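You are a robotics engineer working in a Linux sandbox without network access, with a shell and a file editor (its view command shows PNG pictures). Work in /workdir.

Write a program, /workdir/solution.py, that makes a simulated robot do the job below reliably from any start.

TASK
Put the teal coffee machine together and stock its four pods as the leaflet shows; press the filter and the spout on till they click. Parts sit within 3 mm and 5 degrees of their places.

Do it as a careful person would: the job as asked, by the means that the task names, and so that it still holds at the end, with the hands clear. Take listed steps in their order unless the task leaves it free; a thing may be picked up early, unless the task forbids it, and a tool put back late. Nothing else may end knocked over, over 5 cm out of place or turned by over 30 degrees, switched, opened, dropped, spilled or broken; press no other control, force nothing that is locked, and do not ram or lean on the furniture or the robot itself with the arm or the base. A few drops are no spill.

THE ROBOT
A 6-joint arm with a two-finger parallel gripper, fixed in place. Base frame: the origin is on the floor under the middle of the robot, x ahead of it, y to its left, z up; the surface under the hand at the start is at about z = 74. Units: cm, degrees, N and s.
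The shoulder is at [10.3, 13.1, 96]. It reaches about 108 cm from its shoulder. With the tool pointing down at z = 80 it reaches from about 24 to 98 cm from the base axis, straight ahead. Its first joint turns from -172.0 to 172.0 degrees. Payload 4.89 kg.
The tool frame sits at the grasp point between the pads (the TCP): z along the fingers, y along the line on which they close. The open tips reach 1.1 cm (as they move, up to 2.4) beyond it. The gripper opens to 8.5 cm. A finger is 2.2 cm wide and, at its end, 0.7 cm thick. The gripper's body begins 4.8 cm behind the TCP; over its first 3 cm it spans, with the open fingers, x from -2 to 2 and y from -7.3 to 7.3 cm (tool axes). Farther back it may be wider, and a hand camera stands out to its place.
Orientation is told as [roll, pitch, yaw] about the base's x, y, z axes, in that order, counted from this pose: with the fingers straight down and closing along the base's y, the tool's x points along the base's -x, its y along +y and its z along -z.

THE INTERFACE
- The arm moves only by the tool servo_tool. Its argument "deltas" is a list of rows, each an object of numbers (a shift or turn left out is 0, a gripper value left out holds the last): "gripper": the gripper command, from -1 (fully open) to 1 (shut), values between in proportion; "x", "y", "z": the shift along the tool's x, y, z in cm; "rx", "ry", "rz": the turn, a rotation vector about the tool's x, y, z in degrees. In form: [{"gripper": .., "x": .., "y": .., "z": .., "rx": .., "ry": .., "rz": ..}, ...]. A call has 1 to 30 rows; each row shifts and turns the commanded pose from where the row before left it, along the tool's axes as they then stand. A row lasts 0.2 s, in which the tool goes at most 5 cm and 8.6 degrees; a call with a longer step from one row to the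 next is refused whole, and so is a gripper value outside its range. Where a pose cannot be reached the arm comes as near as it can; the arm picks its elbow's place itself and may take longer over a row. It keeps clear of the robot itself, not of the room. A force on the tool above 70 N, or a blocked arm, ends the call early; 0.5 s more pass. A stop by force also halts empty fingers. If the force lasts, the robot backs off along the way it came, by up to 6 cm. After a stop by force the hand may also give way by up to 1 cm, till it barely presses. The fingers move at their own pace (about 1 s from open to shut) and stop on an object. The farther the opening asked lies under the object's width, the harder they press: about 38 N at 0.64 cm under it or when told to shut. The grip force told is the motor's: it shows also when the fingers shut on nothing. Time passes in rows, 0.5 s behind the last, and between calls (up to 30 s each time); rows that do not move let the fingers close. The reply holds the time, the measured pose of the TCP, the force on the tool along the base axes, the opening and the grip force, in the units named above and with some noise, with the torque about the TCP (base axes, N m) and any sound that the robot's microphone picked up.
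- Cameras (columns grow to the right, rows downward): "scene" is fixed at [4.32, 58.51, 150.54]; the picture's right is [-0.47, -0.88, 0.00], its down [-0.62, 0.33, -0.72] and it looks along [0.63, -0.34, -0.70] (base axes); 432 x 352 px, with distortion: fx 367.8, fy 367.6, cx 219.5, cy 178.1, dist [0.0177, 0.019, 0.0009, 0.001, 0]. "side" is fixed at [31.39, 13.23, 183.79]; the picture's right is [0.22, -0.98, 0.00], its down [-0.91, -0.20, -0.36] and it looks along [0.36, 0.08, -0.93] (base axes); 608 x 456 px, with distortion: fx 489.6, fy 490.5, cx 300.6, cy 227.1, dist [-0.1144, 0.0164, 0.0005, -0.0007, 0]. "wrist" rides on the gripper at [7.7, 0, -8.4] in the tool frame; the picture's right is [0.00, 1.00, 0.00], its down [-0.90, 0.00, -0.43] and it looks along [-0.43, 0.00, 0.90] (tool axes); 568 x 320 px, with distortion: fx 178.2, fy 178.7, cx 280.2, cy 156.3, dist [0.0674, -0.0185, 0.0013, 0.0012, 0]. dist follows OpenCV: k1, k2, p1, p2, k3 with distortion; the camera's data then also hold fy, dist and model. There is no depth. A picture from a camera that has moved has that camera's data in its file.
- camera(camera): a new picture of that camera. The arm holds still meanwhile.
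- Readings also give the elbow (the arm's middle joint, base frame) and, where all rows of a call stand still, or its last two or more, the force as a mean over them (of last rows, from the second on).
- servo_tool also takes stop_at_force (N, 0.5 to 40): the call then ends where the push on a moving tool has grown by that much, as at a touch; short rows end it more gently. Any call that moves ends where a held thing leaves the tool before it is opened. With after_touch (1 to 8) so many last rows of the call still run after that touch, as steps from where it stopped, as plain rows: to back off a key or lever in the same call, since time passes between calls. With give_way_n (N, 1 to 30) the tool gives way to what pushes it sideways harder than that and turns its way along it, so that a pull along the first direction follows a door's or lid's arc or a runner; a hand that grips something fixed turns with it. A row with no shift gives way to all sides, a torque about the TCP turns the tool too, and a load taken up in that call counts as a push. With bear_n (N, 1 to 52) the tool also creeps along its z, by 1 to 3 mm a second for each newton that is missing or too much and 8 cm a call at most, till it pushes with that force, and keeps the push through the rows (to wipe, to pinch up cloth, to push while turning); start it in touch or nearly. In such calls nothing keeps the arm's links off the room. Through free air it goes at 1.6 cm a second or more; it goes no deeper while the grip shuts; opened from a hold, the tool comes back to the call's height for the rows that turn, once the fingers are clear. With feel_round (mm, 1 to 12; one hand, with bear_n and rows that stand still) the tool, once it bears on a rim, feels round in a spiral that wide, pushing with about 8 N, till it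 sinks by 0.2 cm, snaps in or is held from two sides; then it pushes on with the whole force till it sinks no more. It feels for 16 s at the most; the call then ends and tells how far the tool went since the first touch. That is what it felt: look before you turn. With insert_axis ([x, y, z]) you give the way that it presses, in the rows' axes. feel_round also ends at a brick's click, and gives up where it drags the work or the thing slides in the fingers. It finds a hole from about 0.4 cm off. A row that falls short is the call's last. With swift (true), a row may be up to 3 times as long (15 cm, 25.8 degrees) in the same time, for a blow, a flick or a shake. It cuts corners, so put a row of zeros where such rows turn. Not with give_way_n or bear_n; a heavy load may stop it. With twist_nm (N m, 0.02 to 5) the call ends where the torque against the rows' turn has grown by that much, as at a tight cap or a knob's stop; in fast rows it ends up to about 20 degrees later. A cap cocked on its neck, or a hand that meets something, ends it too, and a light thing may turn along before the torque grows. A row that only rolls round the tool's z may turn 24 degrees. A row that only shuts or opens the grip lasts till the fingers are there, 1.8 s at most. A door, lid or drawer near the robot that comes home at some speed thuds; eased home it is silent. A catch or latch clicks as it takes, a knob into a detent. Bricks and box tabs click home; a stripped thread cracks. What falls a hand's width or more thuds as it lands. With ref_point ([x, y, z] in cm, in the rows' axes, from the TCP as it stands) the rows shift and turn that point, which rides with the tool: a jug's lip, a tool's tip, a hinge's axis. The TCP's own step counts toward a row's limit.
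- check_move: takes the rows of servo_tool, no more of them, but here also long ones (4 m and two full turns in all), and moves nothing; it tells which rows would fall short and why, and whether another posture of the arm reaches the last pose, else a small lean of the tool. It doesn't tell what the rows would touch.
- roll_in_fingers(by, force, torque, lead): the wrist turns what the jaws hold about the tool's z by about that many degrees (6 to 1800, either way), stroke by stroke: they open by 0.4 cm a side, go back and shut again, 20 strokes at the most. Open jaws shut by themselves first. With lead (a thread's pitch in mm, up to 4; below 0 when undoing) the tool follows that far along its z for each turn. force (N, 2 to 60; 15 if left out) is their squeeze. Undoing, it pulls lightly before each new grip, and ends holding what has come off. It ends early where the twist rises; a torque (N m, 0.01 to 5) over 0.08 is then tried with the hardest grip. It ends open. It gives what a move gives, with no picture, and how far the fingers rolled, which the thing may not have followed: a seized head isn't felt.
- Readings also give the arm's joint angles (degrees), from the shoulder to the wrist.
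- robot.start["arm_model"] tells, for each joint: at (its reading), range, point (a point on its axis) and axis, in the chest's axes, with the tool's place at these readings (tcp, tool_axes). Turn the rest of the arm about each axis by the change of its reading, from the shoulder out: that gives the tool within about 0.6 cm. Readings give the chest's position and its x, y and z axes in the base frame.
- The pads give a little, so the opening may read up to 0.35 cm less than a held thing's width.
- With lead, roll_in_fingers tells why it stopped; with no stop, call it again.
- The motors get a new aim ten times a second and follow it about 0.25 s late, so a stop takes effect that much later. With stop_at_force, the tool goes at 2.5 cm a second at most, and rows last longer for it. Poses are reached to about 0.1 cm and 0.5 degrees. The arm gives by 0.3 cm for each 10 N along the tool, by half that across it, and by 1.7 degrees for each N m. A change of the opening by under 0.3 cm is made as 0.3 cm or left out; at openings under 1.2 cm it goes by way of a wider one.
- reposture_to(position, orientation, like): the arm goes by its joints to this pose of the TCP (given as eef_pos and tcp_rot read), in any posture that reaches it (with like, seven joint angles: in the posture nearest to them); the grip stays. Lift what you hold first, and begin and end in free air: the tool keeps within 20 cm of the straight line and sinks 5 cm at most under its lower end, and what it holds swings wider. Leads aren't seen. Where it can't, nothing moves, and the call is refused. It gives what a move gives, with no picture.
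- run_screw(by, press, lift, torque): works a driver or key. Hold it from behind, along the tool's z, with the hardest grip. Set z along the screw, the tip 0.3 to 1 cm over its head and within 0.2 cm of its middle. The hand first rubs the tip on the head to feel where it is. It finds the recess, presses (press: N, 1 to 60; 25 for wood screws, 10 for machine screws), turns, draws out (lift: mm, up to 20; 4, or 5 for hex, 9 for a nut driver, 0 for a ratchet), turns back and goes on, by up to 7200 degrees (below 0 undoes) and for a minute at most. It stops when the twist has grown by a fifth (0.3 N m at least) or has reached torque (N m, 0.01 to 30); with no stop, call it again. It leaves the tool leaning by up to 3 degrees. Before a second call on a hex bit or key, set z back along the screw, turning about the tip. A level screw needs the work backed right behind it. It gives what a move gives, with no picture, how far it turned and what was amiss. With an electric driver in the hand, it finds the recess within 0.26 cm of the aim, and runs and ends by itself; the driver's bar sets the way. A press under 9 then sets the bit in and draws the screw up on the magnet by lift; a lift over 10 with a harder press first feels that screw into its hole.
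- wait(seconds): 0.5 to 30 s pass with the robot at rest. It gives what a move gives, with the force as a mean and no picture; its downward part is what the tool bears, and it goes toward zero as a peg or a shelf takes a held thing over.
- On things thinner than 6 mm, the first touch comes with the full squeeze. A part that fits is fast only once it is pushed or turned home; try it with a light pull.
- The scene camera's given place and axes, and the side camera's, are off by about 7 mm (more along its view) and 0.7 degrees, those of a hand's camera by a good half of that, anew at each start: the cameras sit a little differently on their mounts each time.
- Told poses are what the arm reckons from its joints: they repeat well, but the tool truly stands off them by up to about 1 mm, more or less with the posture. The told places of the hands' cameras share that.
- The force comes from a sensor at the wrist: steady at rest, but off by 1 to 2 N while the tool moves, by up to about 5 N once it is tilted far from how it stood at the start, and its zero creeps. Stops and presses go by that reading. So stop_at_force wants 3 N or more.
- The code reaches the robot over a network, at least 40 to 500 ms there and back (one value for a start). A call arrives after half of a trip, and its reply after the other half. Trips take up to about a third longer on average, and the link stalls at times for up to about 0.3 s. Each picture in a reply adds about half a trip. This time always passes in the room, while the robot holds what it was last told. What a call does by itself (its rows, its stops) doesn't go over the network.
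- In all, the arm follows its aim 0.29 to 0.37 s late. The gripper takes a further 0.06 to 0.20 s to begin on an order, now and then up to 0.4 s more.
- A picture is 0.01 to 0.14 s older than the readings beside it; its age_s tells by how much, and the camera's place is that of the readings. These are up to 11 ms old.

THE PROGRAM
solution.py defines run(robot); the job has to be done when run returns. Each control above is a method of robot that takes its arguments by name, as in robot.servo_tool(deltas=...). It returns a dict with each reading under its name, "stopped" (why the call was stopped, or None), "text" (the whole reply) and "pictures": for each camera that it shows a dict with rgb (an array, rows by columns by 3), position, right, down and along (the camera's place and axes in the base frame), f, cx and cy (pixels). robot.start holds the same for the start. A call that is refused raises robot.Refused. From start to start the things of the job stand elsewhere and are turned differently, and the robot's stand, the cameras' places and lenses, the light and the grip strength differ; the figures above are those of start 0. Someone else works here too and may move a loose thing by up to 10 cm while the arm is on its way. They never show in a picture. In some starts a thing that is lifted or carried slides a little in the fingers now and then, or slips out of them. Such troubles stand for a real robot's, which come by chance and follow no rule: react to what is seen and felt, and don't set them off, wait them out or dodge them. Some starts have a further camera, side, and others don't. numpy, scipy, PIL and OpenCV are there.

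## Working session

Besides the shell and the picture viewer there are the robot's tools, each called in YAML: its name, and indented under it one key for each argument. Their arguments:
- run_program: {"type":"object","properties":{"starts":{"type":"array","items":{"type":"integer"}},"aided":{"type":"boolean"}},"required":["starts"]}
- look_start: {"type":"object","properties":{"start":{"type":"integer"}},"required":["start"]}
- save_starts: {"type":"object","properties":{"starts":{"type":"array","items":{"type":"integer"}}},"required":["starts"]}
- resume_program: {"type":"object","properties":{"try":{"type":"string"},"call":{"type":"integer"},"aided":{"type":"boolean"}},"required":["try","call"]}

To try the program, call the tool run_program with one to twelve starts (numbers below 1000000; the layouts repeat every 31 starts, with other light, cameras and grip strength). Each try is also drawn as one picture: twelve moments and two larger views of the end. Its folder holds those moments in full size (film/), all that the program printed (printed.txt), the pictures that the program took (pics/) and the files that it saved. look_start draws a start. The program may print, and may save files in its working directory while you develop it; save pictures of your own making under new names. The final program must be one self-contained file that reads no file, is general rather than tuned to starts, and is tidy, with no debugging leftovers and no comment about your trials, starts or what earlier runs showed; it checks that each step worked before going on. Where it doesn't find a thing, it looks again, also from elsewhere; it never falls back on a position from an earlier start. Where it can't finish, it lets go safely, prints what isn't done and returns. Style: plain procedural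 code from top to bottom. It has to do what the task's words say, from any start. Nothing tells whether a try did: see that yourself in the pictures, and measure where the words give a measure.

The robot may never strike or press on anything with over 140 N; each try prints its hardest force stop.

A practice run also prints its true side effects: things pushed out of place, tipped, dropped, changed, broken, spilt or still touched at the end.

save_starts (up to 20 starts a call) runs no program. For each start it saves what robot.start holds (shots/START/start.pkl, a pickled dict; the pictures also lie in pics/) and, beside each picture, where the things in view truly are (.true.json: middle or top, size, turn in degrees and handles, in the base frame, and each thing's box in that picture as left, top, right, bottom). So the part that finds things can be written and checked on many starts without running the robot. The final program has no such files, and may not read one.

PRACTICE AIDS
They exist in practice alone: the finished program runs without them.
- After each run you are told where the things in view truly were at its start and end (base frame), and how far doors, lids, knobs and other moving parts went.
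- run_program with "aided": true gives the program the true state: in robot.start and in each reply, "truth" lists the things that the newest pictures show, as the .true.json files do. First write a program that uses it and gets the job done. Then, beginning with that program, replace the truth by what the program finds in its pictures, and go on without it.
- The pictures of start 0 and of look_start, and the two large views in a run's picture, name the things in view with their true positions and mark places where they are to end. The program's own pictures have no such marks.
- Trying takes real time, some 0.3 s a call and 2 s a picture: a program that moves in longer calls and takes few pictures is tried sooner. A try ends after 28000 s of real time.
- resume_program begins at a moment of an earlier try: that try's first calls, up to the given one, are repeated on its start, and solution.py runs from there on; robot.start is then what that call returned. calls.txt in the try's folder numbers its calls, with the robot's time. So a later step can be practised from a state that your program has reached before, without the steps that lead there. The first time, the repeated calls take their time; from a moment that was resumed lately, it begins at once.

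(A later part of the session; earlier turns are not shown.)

View /workdir/v/a.png

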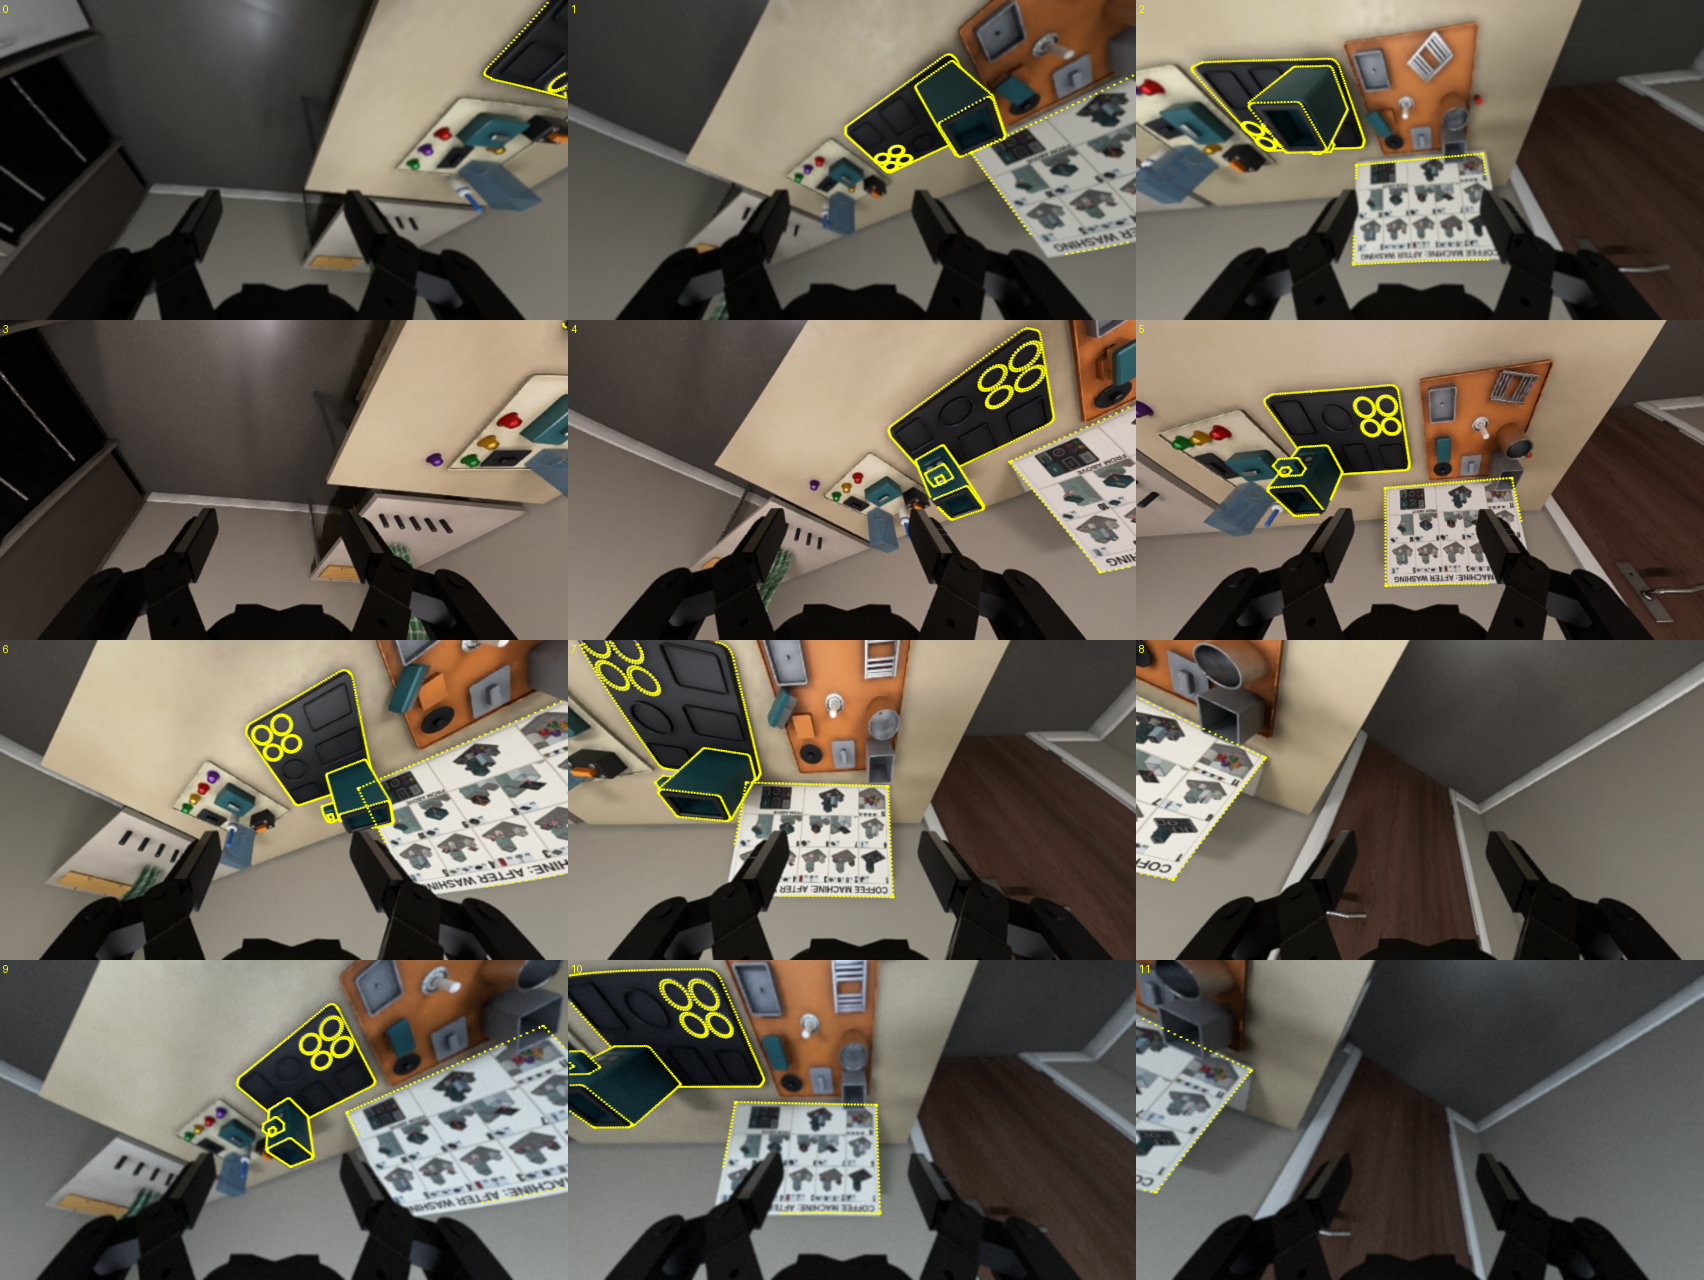

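```bash
cd /workdir && wc -l src/*.py && cat src/00_head.py src/10_geom.py src/20_models.py
```

```text
   17 src/00_head.py
  168 src/10_geom.py
  106 src/20_models.py
  236 src/30_arm.py
   98 src/40_camera.py
  225 src/50_vision.py
  850 total
"""Assemble the teal coffee machine and stock its pods, as its leaflet shows.

Every part has a small geometric model.  The hand camera finds the parts by
matching those models' outlines and colours, a planner picks a grasp that the
arm can use both where the part lies and where it belongs (setting the part
down in between where no single grasp will do), and each part is seated by
feel and then checked in a new picture.  Units: cm, degrees, N.
"""
from functools import lru_cache
from types import SimpleNamespace

import cv2
import numpy as np
from scipy.ndimage import gaussian_filter1d, maximum_filter1d, minimum_filter1d
from scipy.spatial import ConvexHull
from scipy.spatial.transform import Rotation


# ---------------------------------------------------------------- geometry

X, Y, Z = np.eye(3)


def length(v):
    return np.sqrt(np.einsum('...i,...i', v, v))


def unit(v):
    v = np.asarray(v, float)
    return v / (length(v)[..., None] + 1e-12)


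def turn(axis, degrees):
    return Rotation.from_rotvec(np.radians(degrees)[..., None] * np.asarray(axis)).as_matrix()


def pose(position=(0, 0, 0), rotation=np.eye(3)):
    """4 x 4 transform(s) from position(s) and rotation matrices."""
    position, rotation = np.asarray(position, float), np.asarray(rotation, float)
    out = np.zeros(np.broadcast_shapes(position.shape[:-1], rotation.shape[:-2]) + (4, 4))
    out[..., :3, :3], out[..., :3, 3], out[..., 3, 3] = rotation, position, 1
    return out


def spins(count):
    """Equally spaced turns about z."""
    return pose(rotation=turn(Z, np.arange(count) * 360 / count))


def inverse(T):
    back = np.swapaxes(T[..., :3, :3], -1, -2)
    return pose(-(back @ T[..., :3, 3:])[..., 0], back)


def apply(T, points):
    origin = T[:3, 3] if T.ndim == 2 else T[..., None, :3, 3]
    return np.asarray(points, float) @ np.swapaxes(T[..., :3, :3], -1, -2) + origin


def shifted(T, by):
    return pose(T[..., :3, 3] + by, T[..., :3, :3])


def nudged(T, step, pivot=(0, 0, 0)):
    """T shifted by step[:3] and turned by step[3:] about its own point pivot."""
    spin = Rotation.from_rotvec(np.radians(step[3:6])).as_matrix()
    centre = apply(T, pivot)
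    return pose(centre + step[:3] + spin @ (T[:3, 3] - centre), spin @ T[:3, :3])


def step_between(A, B):
    """Shift and rotation vector that take A to B, along A's own axes."""
    D = inverse(A) @ B
    return np.r_[D[:3, 3], Rotation.from_matrix(D[:3, :3]).as_rotvec(degrees=True)]


def straight(A, B, count):
    """Poses on the straight way from A to B, both included."""
    step, share = step_between(A, B), np.linspace(0, 1, count + 1)[:, None]
    return A @ pose(share * step[:3], Rotation.from_rotvec(share * step[3:], True).as_matrix())


def angle_between(A, B):
    trace = (A[..., :3, :3] * B[..., :3, :3]).sum((-1, -2))
    return np.degrees(np.arccos(np.clip((trace - 1) / 2, -1, 1)))


def tilt_of(T):
    return np.degrees(np.arccos(np.clip(T[..., 2, 2], -1, 1)))


def swing(a, b):
    """The smallest rotation that takes direction a to direction b."""
    axis = np.cross(a, b) if abs(a @ b) < 0.999999 else np.cross(a, [0.0, 0.8, 0.6])
    return turn(unit(axis), np.degrees(np.arccos(np.clip(a @ b, -1, 1))))


def outline(hx, hy, r, z, at=(0, 0)):
    """Corners of a rounded rectangle with half sides hx, hy (a circle if both equal r)."""
    r = max(min(r, hx, hy), 0.02)
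    steps = 8 if hx == hy else 3
    points = []
    for quarter, (sx, sy) in enumerate([(1, 1), (-1, 1), (-1, -1), (1, -1)]):
        a = (quarter + np.arange(steps + (hx != hy)) / steps) * np.pi / 2
        points.append(np.c_[at[0] + sx * (hx - r) + r * np.cos(a),
                            at[1] + sy * (hy - r) + r * np.sin(a), np.full(len(a), z)])
    return np.concatenate(points)


def ring(r, z, at=(0, 0)):
    return outline(r, r, r, z, at)


def block(hx, hy, r, z0, z1, colour=None, at=(0, 0), bevel=0.0, foot=0.0, taper=0.0, wall=0.0):
    """An upright rounded block, bevelled at top and foot; with a wall it is open at the top."""
    levels = sorted({(foot, z0), (0.0, z0 + foot), (taper, z1 - bevel), (taper + bevel, z1)})
    corners = np.concatenate([outline(hx - d, hy - d, r - d, z, at) for d, z in levels])
    hull = ConvexHull(corners)
    half = np.array([hx - taper / 2, hy - taper / 2, (z1 - z0) / 2])
    return SimpleNamespace(hull=hull, planes=np.unique(hull.equations.round(5), axis=0),
                           centre=np.array([*at, (z0 + z1) / 2]), half=half,
                           rounding=min(r, *half[:2]), wall=wall, colour=colour,
                           radius=length(half) + taper)


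def post(r, z0, z1, colour=None, **shape):
    return block(r, r, r, z0, z1, colour, **shape)


def distance_to(solid, points):
    """Signed distance of points from a block."""
    offset = np.abs(points - solid.centre) - solid.half
    x, y, end = offset[..., 0] + solid.rounding, offset[..., 1] + solid.rounding, offset[..., 2]
    side = np.hypot(x.clip(0), y.clip(0)) + np.minimum(np.maximum(x, y), 0) - solid.rounding
    if solid.wall:
        side = np.maximum(side, -side - solid.wall)
    return np.hypot(side.clip(0), end.clip(0)) + np.minimum(np.maximum(side, end), 0)


def hidden_by(solid, eye, points):
    """Which points a block hides from the eye (both in the block's frame)."""
    rays = eye - points
    nearest = np.clip(((solid.centre - points) * rays).sum(1) / (rays * rays).sum(1), 0, 1)
    close = length(points + nearest[:, None] * rays - solid.centre) < solid.radius
    out = np.zeros(len(points), bool)
    if close.any():
        height = points[close] @ solid.planes[:, :3].T + solid.planes[:, 3] + 0.03
        climb = rays[close] @ solid.planes[:, :3].T + 1e-12
        enter = np.where(climb < 0, -height / climb, 0).max(1)
        leave = np.where(climb > 0, -height / climb, 1)
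        open_top = (solid.wall > 0) & (solid.planes[leave.argmin(1), 2] > 0.9)
        out[close] = (enter < leave.min(1)) & ~(open_top & (height.max(1) < 0))
    return out


def edge_samples(blocks, lines, spacing):
    """Points along all edges, with their direction, two face normals and share of length."""
    edges = []
    for hull in [solid.hull for solid in blocks]:
        normals = hull.equations[:, :3]
        edges += [(*hull.points[np.delete(face, k)], normals[i], normals[j])
                  for i, face in enumerate(hull.simplices) for k, j in enumerate(hull.neighbors[i])
                  if i < j and normals[i] @ normals[j] < 0.9999]
    for line in lines:
        edges += [(a, b, Z, -Z) for a, b in zip(line, np.roll(line, -1, 0))]
    rows = []
    for a, b, first, second in edges:
        count = int(np.ceil(length(b - a) / spacing - 0.01))
        rows += [np.r_[a + (b - a) * (k + 0.5) / count, unit(b - a), first, second,
                       length(b - a) / count] for k in range(count)]
    rows = np.array(rows)
    return SimpleNamespace(at=rows[:, :3], along=rows[:, 3:6], first=rows[:, 6:9],
                           second=rows[:, 9:12], length=rows[:, 12])


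def skin_samples(blocks, count):
    """Points spread evenly over the blocks' faces, with their normal and colour."""
    random = np.random.default_rng(0)
    faces = np.concatenate([b.hull.points[b.hull.simplices] for b in blocks])
    normals = np.concatenate([b.hull.equations[:, :3] for b in blocks])
    colours = np.concatenate([[b.colour or ''] * len(b.hull.simplices) for b in blocks])
    area = np.cumsum(length(np.cross(faces[:, 1] - faces[:, 0], faces[:, 2] - faces[:, 0])))
    chosen = np.searchsorted(area, (np.arange(count) + 0.5) * area[-1] / count)
    at = (random.dirichlet([1, 1, 1], count)[:, :, None] * faces[chosen]).sum(1)
    return SimpleNamespace(at=at, normal=normals[chosen], colour=colours[chosen])

# ---------------------------------------------------------------- the things

TABLE = 74.0        # height of the table top
TRAY = 0.4          # height of a tray's floor over it
PLATE = 2.2         # height of the machine's base plate
ROUND = 24          # turns that stand for a round part's symmetry


def model(blocks, lines=(), turns=2, grips=None, spacing=0.35):
    """A thing made of blocks.  Its origin is under its middle and its long side runs along y."""
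    lines = list(lines) + [outline(b.half[0] - b.wall, b.half[1] - b.wall, b.rounding - b.wall,
                                   b.centre[2] + b.half[2] + 0.01, b.centre) for b in blocks if b.wall]
    corners = np.concatenate([b.hull.points for b in blocks])
    centre = (corners.min(0) + corners.max(0)) / 2
    return SimpleNamespace(
        blocks=blocks, turns=turns, grips=blocks if grips is None else grips, corners=corners,
        centre=centre, radius=length(corners - centre).max(),
        balance=np.average([b.centre for b in blocks], 0, [b.half.prod() for b in blocks]),
        edges=edge_samples(blocks, lines, spacing), skin=skin_samples(blocks, 400))


def handle(z, colour):
    return block(0.7, 2.0, 0.4, z, z + 1.4, colour, bevel=0.2)


def lid(hx, hy, colour):
    return model([block(hx, hy, 0.45, 0.6, 0.9, colour), handle(0.9, colour),
                  block(hx - 0.28, hy - 0.28, 0.25, 0, 0.6, foot=0.2)])


def pod(colour):
    body = post(1.5, 0.17, 2.78, colour, taper=0.3, bevel=0.42)
    return model([post(1.85, 0, 0.17, colour), body], turns=ROUND, grips=[body])


POD_RINGS = {'red': (-6.9, -8.5), 'green': (-11.9, -8.5),
             'purple': (-6.9, -3.5), 'gold': (-11.9, -3.5)}
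JUG, BOX, DRIP, TANK, TOWER, PEG = ((0.55, -6.2), (-10.2, 6.2), (10, -6.8), (-0.5, 6), (10, 6),
                                    (10, -1.2))

MODELS = {
    'machine': model(
        [block(14.6, 11.8, 1.4, 0, PLATE, 'black', bevel=0.18),
         block(4.0, 5.18, 0.6, PLATE, 16.2, 'teal', TOWER),
         block(3.72, 4.98, 0.5, 16.2, 17.0, None, TOWER, bevel=0.2),
         block(2.2, 1.65, 0.3, 11.2, 13.2, 'teal', (10, -0.84)),
         block(0.7, 0.5, 0.1, 13.2, 14.7, None, PEG, bevel=0.25)],
        [ring(r, z, at) for at in POD_RINGS.values() for r, z in ((2.27, 2.7), (1.93, 2.57))],
        turns=1, spacing=0.5),
    'leaflet': model([block(21, 14.85, 0.1, -0.2, 0, 'white')], turns=1, spacing=1.0),
    'jug': model([post(2.9, 0, 7.5, 'steel', wall=0.28)], turns=ROUND),
    'pod box': model([block(2.8, 4.0, 0.45, 0, 8, 'grey', wall=0.22)]),
    'drip tray': model([block(2.9, 3.8, 0.4, 0, 2.2, 'grey', wall=0.25)]),
    'whisk': model([post(1.9, 0, 0.65, 'steel', bevel=0.15), post(0.76, 0.65, 1.7, 'white'),
                    post(0.65, 1.7, 6.2, 'white', bevel=0.2)], turns=ROUND),
    'float': model([post(0.8, 0, 2.8, 'red', bevel=0.2)], turns=ROUND),
    'round lid': model([post(2.9, 0.6, 0.9, 'black'), post(0.9, 0.9, 2.4, 'black', bevel=0.2),
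                        post(2.55, 0, 0.6, foot=0.2)], turns=ROUND),
    'box lid': lid(2.8, 4.0, 'grey'),
    'cup grid': model(
        [block(0.23, 3.8, 0.1, 0.6, 1.7, 'steel', (x, 0)) for x in (-2.65, 2.65)]
        + [block(2.42, 0.17, 0.02, 0.6, 0.9, 'steel', (0, side * y))
           for side in (-1, 1) for y in (1.2, 2.0, 2.8, 3.6)]
        + [block(0.15, 3.5, 0.1, 0, 0.6, None, (x, 0)) for x in (-2.45, 2.45)],
        grips=[block(2.88, 3.8, 0.1, 0.6, 1.7)]),
    'tank': model([block(2.9, 4.7, 0.35, 0, 14, 'clear', wall=0.2)]),
    'filter': model([post(1.6, 0, 7, 'white', bevel=0.2, foot=0.3),
                     post(0.7, 7, 12.7, 'blue', bevel=0.2)], turns=ROUND),
    'tank lid': lid(2.9, 4.7, 'black'),
    'brew unit': model([block(2.53, 3.74, 0.3, 0, 5.05, 'black', bevel=0.25),
                        block(0.7, 2.0, 0.4, 5.05, 6.6, 'orange', bevel=0.2)],
                       [ring(0.57, 5.3, (x, y)) for x in (-1.6, 1.6) for y in (-2.5, 2.5)]),
    'hood': model([block(4.0, 5.2, 0.8, 0, 3.7, 'teal', bevel=0.2), handle(3.7, 'steel')]),
    'spout': model([block(1.8, 3.8, 0.55, 1.6, 2.8, 'teal', bevel=0.3),
                    block(1.4, 3.57, 0.2, 0, 1.6, None, (0, 0.12)),
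                    post(0.47, -1.1, 0, 'black', at=(0, -2.5), foot=0.15)], turns=1),
    **{colour + ' pod': pod(colour) for colour in POD_RINGS},
}
LEAFLET_LEAN = pose((0, 7.43, 13.06), turn(X, 60))   # the sheet, from the middle of its foot
ROOM = [block(200, 20, 1, 0, 200, at=(0, 36)),       # the wall and its shelf, from there too
        block(200, 30, 1, 69, 100, at=(0, 12))]


def seat(at, z, on, depth, click=False):
    """A part's place on the machine, what carries it there, and how deep it goes in."""
    return SimpleNamespace(place=pose((*at, z)), on=on, depth=depth, click=click)


STEPS = {   # in the leaflet's order
    'jug': seat(JUG, PLATE, 'machine', 0.6),
    'pod box': seat(BOX, PLATE, 'machine', 0.6),
    'drip tray': seat(DRIP, PLATE, 'machine', 0.6),
    'whisk': seat(JUG, PLATE + 0.3, 'jug', 7.2),
    'float': seat(DRIP, PLATE + 0.3, 'drip tray', 1.9),
    'round lid': seat(JUG, PLATE + 6.9, 'jug', 0.6),
    'box lid': seat(BOX, PLATE + 7.4, 'pod box', 0.6),
    'cup grid': seat(DRIP, PLATE + 1.6, 'drip tray', 1.5),
    'tank': seat(TANK, PLATE, 'machine', 0.6),
    'filter': seat(TANK, PLATE + 0.3, 'tank', 13.7, click=True),
    'tank lid': seat(TANK, PLATE + 13.4, 'tank', 0.6),
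    'brew unit': seat(TOWER, 12.0, 'machine', 5.0),
    'hood': seat(TOWER, 16.2, 'machine', 2.4),
    'spout': seat((PEG[0], PEG[1] - 2.5), 13.2, 'machine', 1.5, click=True),
    **{colour + ' pod': seat(at, PLATE, 'machine', 0.6) for colour, at in POD_RINGS.items()},
}
```

```bash
cd /workdir && cat src/30_arm.py src/40_camera.py
```

```text
# ---------------------------------------------------------------- the arm

SHOULDER = np.array([6.0, 0.0, 96.0])
UPPER, FORE, OFFSET, WRIST, HAND = 42.5, 39.2, 13.4, 10.0, 24.2
LOWEST = np.radians([-150, -45, 4, -40, 20, -164])
HIGHEST = np.radians([150, 108, 150, 250, 160, 164])
WIDEST = 8.5
DOWNWARD = np.diag([-1.0, 1.0, -1.0])


def arm_points(joints):
    """The tool's pose, the elbow, the forearm's end and the wrist's middle for joint angles."""
    q = np.moveaxis(joints, -1, 0)[..., None]
    out = X * np.cos(q[0]) + Y * np.sin(q[0])
    left = np.cross(Z, out)
    pitch = q[1] + q[2] - q[3]
    upper, fore, back, link = [out * np.sin(a) + Z * np.cos(a)
                               for a in (q[1], q[1] + q[2], pitch, pitch + np.pi / 2)]
    elbow = SHOULDER + UPPER * upper
    end = elbow + FORE * fore
    wrist = end + OFFSET * left + WRIST * link
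    z = left * np.cos(q[4]) - back * np.sin(q[4])
    x = -link * np.cos(q[5]) - np.cross(z, link) * np.sin(q[5])
    tool = pose(wrist + HAND * z, np.stack([x, np.cross(z, x), z], -1))
    return SimpleNamespace(tool=tool, elbow=elbow, end=end, wrist=wrist, left=left, link=link)


def joints_for(tools):
    """Joint angles for tool poses, and whether the arm can take them."""
    x, z = tools[..., :3, 0], tools[..., :3, 2]
    wrist = tools[..., :3, 3] - HAND * z - SHOULDER
    q0 = (np.arctan2(wrist[..., 1], wrist[..., 0])
          - np.arcsin(np.minimum(OFFSET / length(wrist[..., :2]), 1)))
    out = X * np.cos(q0)[..., None] + Y * np.sin(q0)[..., None]
    left = np.cross(Z, out)
    link = unit(np.cross(z, left))
    end = wrist - WRIST * link
    r, h = (end * out).sum(-1), end[..., 2]
    q2 = np.arccos(np.clip((r * r + h * h - UPPER ** 2 - FORE ** 2) / (2 * UPPER * FORE), -1, 1))
    q1 = np.arctan2(r, h) - np.arctan2(FORE * np.sin(q2), UPPER + FORE * np.cos(q2))
    q3 = q1 + q2 - np.arctan2(-link[..., 2], (link * out).sum(-1))
    q4 = np.arccos(np.clip((z * left).sum(-1), -1, 1))
    q5 = np.arctan2(-(x * np.cross(z, link)).sum(-1), -(x * link).sum(-1))
    joints = np.stack([q0, q1, q2, q3, q4, q5], -1)
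    return joints, ((joints > LOWEST) & (joints < HIGHEST)).all(-1)


def tip_depth(width):
    """How far the finger tips reach beyond the TCP at an opening."""
    return np.sqrt(5.75 ** 2 - (width / 2 - 0.57) ** 2) - 3.3


def ball_row(a, b, radius, count):
    return np.c_[np.linspace(a, b, count), np.full(count, radius)]


@lru_cache(None)
def hand_balls(width):
    """Balls (x, y, z, radius) that fill the gripper and its camera at an opening."""
    tip, half = tip_depth(width), width / 2
    bend = np.interp(width, [0, WIDEST], [0.68, -0.12])
    knee_y, knee_z = 3.06 + 3.17 * np.cos(bend), -8.35 + 3.17 * np.sin(bend)
    balls = [ball_row([0, 0, -10.2], [0, 0, -26], 3.95, 8),
             ball_row([4.5, 0, -11.5], [6.5, 0, -10.5], 1.1, 2),
             ball_row([-4.3, 0, -9.3], [-4.3, 0, -11.7], 2.2, 2), [[8.3, 0, -9.7, 2.4]]]
    for s in (-1, 1):
        pad = s * (half + 0.38)
        balls += [ball_row([x, pad, tip - 0.35], [x, pad, tip - 3.6], 0.38, 6)
                  for x in (-0.75, 0, 0.75)]
        for x in (-0.7, 0.7):
            balls += [ball_row([x, s * (half + 0.9), tip - 3.2], [x, s * (half + 2.4), tip - 5], 0.7, 3),
                      ball_row([x, s * (half + 2.5), tip - 5.9], [x, s * knee_y, knee_z], 0.75, 4)]
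        balls += [ball_row([x, s * (half + 0.75), tip - 4.45], [x, s * 1.6, -7.4], 0.7, 4)
                  for x in (-1.3, 0, 1.3)]
        balls += [[[0, s * 4.4, -8.2, 1.3], [0, s * 1.3, -7.0, 2.1]]]
    return np.concatenate(balls)


def gap_to(blocks, T, centres, radii):
    """For each row of balls, its least distance from the blocks at T (exact below 6 cm)."""
    gaps = np.full(centres.shape[:2], 6.0)
    for solid in blocks:
        near = length(centres - apply(T, solid.centre)) < solid.radius + radii + 6
        if near.any():
            local = apply(inverse(T), centres[near])
            distance = distance_to(solid, local) - np.broadcast_to(radii, near.shape)[near]
            gaps[near] = np.minimum(gaps[near], distance)
    return gaps.min(1)


def clearance(w, tools, width, load=None, ignore=(), floor=None):
    """The room left round arm, hand and load at each tool pose; -9 where the arm can't go."""
    joints, able = joints_for(tools)
    gaps = np.full(len(tools), -9.0)
    if not able.any():
        return gaps
    tools, arm = tools[able], arm_points(joints[able])
    balls = hand_balls(round(width, 1))
    if load is not None:
        balls = np.r_[balls, np.c_[load, np.zeros(len(load))]]
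    forearm = np.linspace(arm.elbow, arm.end, 10, axis=1)[:, 3:]
    links = np.stack([arm.end + k * arm.left for k in (-2.5, 4, 7.5, 10.5)]
                     + [arm.wrist - k * arm.link for k in (3.3, 6.6, 10, 12.5)], 1)
    centres = np.concatenate([apply(tools, balls[:, :3]), forearm, links], 1)
    radii = np.r_[balls[:, 3], np.full(15, 4.6)]
    gap = (centres[..., 2] - radii).min(1) - (w.floor if floor is None else floor)
    own = apply(tools, [[0, 0, 0], [0, 0, -9], [8, 0, -10]])
    gap = np.minimum(gap, length(own[:, :, None] - forearm[:, None]).min((1, 2)) - 10)
    gap = np.minimum(gap, length(own[..., :2] - SHOULDER[:2]).min(1) - 24)
    low, high = centres.min((0, 1)) - 11, centres.max((0, 1)) + 11
    for name, T in w.where.items():
        thing = MODELS[name]
        middle = apply(T, thing.centre)
        if name not in ignore and length(middle - middle.clip(low, high)) < thing.radius:
            gap = np.minimum(gap, gap_to(thing.blocks, T, centres, radii))
    if 'leaflet' in w.where:
        foot = w.where['leaflet'] @ inverse(LEAFLET_LEAN)
        gap = np.minimum(gap, gap_to(ROOM, foot, centres, radii))
    gaps[able] = gap
    return gaps


def load_points(w):
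    """Points on the held part, in the tool's frame."""
    if w.held is None:
        return None
    thing = MODELS[w.held.name]
    return apply(w.held.pose, np.r_[thing.corners[::3], thing.skin.at[::4]])


def note_reply(w, reply):
    """Keep the newest readings, and the commanded pose in step with them."""
    w.reply = reply
    rotation = Rotation.from_euler('xyz', reply['tcp_rot'], degrees=True).as_matrix() @ DOWNWARD
    w.tool = pose(reply['eef_pos'], rotation)
    w.width = float(np.clip(reply['gripper_width'], 0, WIDEST))
    if w.aim is None or reply.get('stopped'):
        w.aim = w.tool


def servo(w, tools, settle=2, **options):
    """Send the tool through these poses, one per row.  False if it was stopped on the way."""
    tools = list(tools) + [tools[-1]] * settle
    for first in range(0, len(tools), 30):
        rows = []
        for tool in tools[first:first + 30]:
            step = step_between(w.aim, tool)
            rows.append(dict(zip(('x', 'y', 'z', 'rx', 'ry', 'rz'), map(float, step))))
            w.aim = tool
        note_reply(w, w.robot.servo_tool(deltas=rows, **options))
        if w.reply['stopped']:
            return False
    return True


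def slide(w, goal, stride, **options):
    """Move in a straight line, in rows no longer than stride."""
    step = step_between(w.aim, goal)
    count = int(max(length(step[:3]) / stride, length(step[3:]) / min(4 * stride, 7))) + 1
    return servo(w, straight(w.aim, goal, count)[1:], **options)


def set_opening(w, width):
    command = float(np.clip(1 - 2 * width / WIDEST, -1, 1))
    note_reply(w, w.robot.servo_tool(deltas=[{'gripper': command}]))


def way_up(tool, direction):
    """Poses that rise from a tool pose, drawn in where the arm would be over-stretched."""
    tools = [tool]
    while tools[-1][2, 3] < TABLE + 42 and len(tools) < 90:
        inward = unit((SHOULDER - tools[-1][:3, 3]) * [1, 1, 0])
        rise = direction if len(tools) < 16 else Z
        options = shifted(tools[-1], 0.6 * unit(rise + np.arange(0, 3, 0.25)[:, None] * inward))
        able = joints_for(options)[1]
        if not able.any():
            break
        tools.append(options[able.argmax()])
    return np.array(tools)


def joint_line(a, b):
    ends = joints_for(np.array([a, b]))[0]
    count = int(np.abs(ends[1] - ends[0]) @ [90, 80, 60, 30, 30, 14] / 0.8) + 2
    tools = arm_points(np.linspace(*ends, count)).tool
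    tools[0], tools[-1] = a, b
    return tools


def plan_path(w, goal):
    """Up, across and down to the goal: tool poses and the room at each, or None."""
    def room(tools):
        return clearance(w, tools, w.width, load_points(w))

    ends = []
    for tool in (w.aim, goal):
        ways = []
        for direction in (Z, -tool[:3, 2]):
            tools = way_up(tool, direction)
            gaps = room(tools)
            free = np.argmin(np.r_[gaps >= min(gaps[0] - 0.15, 0.5), False])
            ways.append((tools[:max(free, 1)], gaps[:max(free, 1)]))
        ends.append(max(ways, key=lambda way: way[0][-1, 2, 3] + 2 * way[1][:12].clip(0, 2).mean()))
    (up, up_gaps), (down, down_gaps) = ends
    for margin in (2.5, 1.2):
        for height in np.arange(min(up[0, 2, 3], down[0, 2, 3]), TABLE + 46, 3.0):
            i, j = [min(np.searchsorted(way[:, 2, 3], height), len(way) - 1) for way in (up, down)]
            across = joint_line(up[i], down[j])
            gaps = room(across)
            from_end = 0.8 * np.minimum(np.arange(len(gaps)), np.arange(len(gaps))[::-1])
            least = max(min(gaps[0], gaps[-1]) - 0.2, 0.5)
            if (gaps >= np.minimum(margin, least + 0.1 * from_end)).all():
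                return (np.concatenate([up[:i], across, down[:j][::-1]]),
                        np.concatenate([up_gaps[:i], gaps, down_gaps[:j][::-1]]))
    return None


def travel(w, goal):
    """Go to a tool pose round the things, slowly where they are near.  False if it can't."""
    path = plan_path(w, goal)
    if path is None:
        return False
    tools, gaps = path
    stride = np.clip(0.6 * minimum_filter1d(gaps, 7), 0.6, 4.0)
    steps = np.maximum(length(np.diff(tools[:, :3, 3], axis=0)),
                       angle_between(tools[1:], tools[:-1]) * 4.0 / 7.5)
    along = np.r_[0, np.cumsum(steps)]
    stride = np.minimum(stride, 0.7 + 0.6 * np.minimum(along, along[-1] - along))
    clock = np.r_[0, np.cumsum(steps / stride[1:])]
    marks = np.interp(np.linspace(0, clock[-1], int(clock[-1]) + 2)[1:], clock, np.arange(len(tools)))
    rows = []
    for mark in marks:
        k = min(int(mark), len(tools) - 2)
        rows.append(straight(tools[k], tools[k + 1], 20)[round(20 * (mark - k))])
    return servo(w, rows[:-1] + [goal])

# ---------------------------------------------------------------- the hand camera


def project(w, view, points):
    """Pixels of points in a view, and whether the view shows them clear of the hand."""
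    local = apply(inverse(view.tool @ w.mount), points)
    depth = np.maximum(local[..., 2], 0.4 * length(local))
    x, y = local[..., 0] / depth, local[..., 1] / depth
    k1, k2, p1, p2, k3 = view.distortion
    rr = x * x + y * y
    stretch = 1 + rr * (k1 + rr * (k2 + rr * k3))
    u = (x * stretch + 2 * p1 * x * y + p2 * (rr + 2 * x * x)) * view.lens[0, 0] + view.lens[0, 2]
    v = (y * stretch + 2 * p2 * x * y + p1 * (rr + 2 * y * y)) * view.lens[1, 1] + view.lens[1, 2]
    rows, columns = view.free.shape
    shown = view.free[v.round().clip(0, rows - 1).astype(int), u.round().clip(0, columns - 1).astype(int)]
    return np.stack([u, v], -1).astype(np.float32), shown & (depth == local[..., 2])


def eye_of(w, view):
    return (view.tool @ w.mount)[:3, 3]


def sample(image, pixels):
    return cv2.remap(image, pixels, None, cv2.INTER_LINEAR, borderMode=cv2.BORDER_REPLICATE)


def view_from(w, picture):
    """A picture of the hand camera, with the tool's pose and the pixels the hand leaves free."""
    rows, columns = picture['rgb'].shape[:2]
    lens = np.array([[picture['f'], 0, picture['cx']],
                     [0, picture.get('fy', picture['f']), picture['cy']], [0, 0, 1]])
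    distortion = np.array(picture.get('dist', np.zeros(5)), float)
    grid = np.mgrid[0.5:rows:2, 0.5:columns:2][::-1].reshape(2, -1).T
    rays = unit(np.c_[cv2.undistortPoints(grid[:, None], lens, distortion)[:, 0], np.ones(len(grid))])
    balls = hand_balls(round(w.width, 1))
    centres = apply(inverse(w.mount), balls[:, :3])
    seen = centres[:, 2] > balls[:, 3] * 0.5
    limits = np.sqrt((length(centres) ** 2 - (balls[:, 3] + w.mount_doubt) ** 2).clip(0))
    covered = (rays @ centres[seen].T > limits[seen]).any(1).reshape((rows + 1) // 2, -1)
    free = cv2.resize((~covered).astype(np.uint8), (columns, rows), interpolation=cv2.INTER_NEAREST)
    free = cv2.erode(free, np.ones((5, 5)), borderValue=0).astype(bool)
    image = cv2.GaussianBlur(picture['rgb'].astype(np.float32), (0, 0), 0.5)
    return SimpleNamespace(tool=w.tool, lens=lens, distortion=distortion, free=free, image=image)


def look(w):
    return view_from(w, w.robot.camera(camera='wrist')['pictures']['wrist'])


def hidden(eye, points, where):
    """Which points the things at these poses hide from the eye."""
    out = np.zeros(len(points), bool)
    if not len(points):
        return out
    middle = points.mean(0)
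    spread = length(points - middle).max()
    for name, T in where.items():
        thing = MODELS[name]
        centre = apply(T, thing.centre)
        share = np.clip((centre - middle) @ (eye - middle) / length(eye - middle) ** 2, 0, 1)
        if length(middle + share * (eye - middle) - centre) < thing.radius + spread:
            back = inverse(T)
            for solid in thing.blocks:
                if solid.colour != 'clear':
                    out[~out] = hidden_by(solid, apply(back, eye), apply(back, points[~out]))
    return out


def look_at(w, point, distance, elevation, unlike=(), side=None, wrist=None, ignore=()):
    """Move the camera to where it sees a point from about that far and that high, and look.

    It keeps away from the directions of the views in unlike, near the direction side and
    near the wrist angle wrist."""
    azimuth, rise, scale, roll = [a.ravel() for a in np.meshgrid(
        np.arange(0, 360, 30), np.clip(elevation + np.array([0, -12, 12, -25, 25, -40]), 12, 89),
        [1, 1.25, 1.6], np.arange(0, 360, 30))]
    facing = turn(Z, azimuth) @ turn(Y, 90.0 + rise) @ turn(Z, roll)
    towards = facing[:, :, 2]
    eyes = point - towards * (distance * scale)[:, None]
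    tools = pose(eyes, facing @ turn(X, -8.0)) @ inverse(w.mount)
    joints, able = joints_for(tools)
    cost = (np.abs(rise - elevation) / 12 + 4 * (scale - 1) + 1.5 * (1 + tools[:, 2, 2])
            + np.abs(joints - joints_for(w.aim)[0]) @ [0.5, 0.5, 0.3, 0.3, 0.3, 0.3])
    for view in unlike:
        cost += 5 * np.exp(8 * (towards @ unit(point - eye_of(w, view)) - 1))
    if side is not None:
        cost += 8 * (1 + towards @ side)
    if wrist is not None:
        cost += 2 * np.abs(joints[:, 5] - np.radians(wrist))
    order = np.argsort(cost)
    order = order[able[order]][:600]
    others = {name: T for name, T in w.where.items() if name not in ignore}
    order = order[clearance(w, tools[order], w.width, load_points(w)) > 2.0]
    for k in [k for k in order[:150] if not hidden(eyes[k], point[None], others)[0]][:4]:
        if travel(w, tools[k]):
            return look(w)
    return None
```

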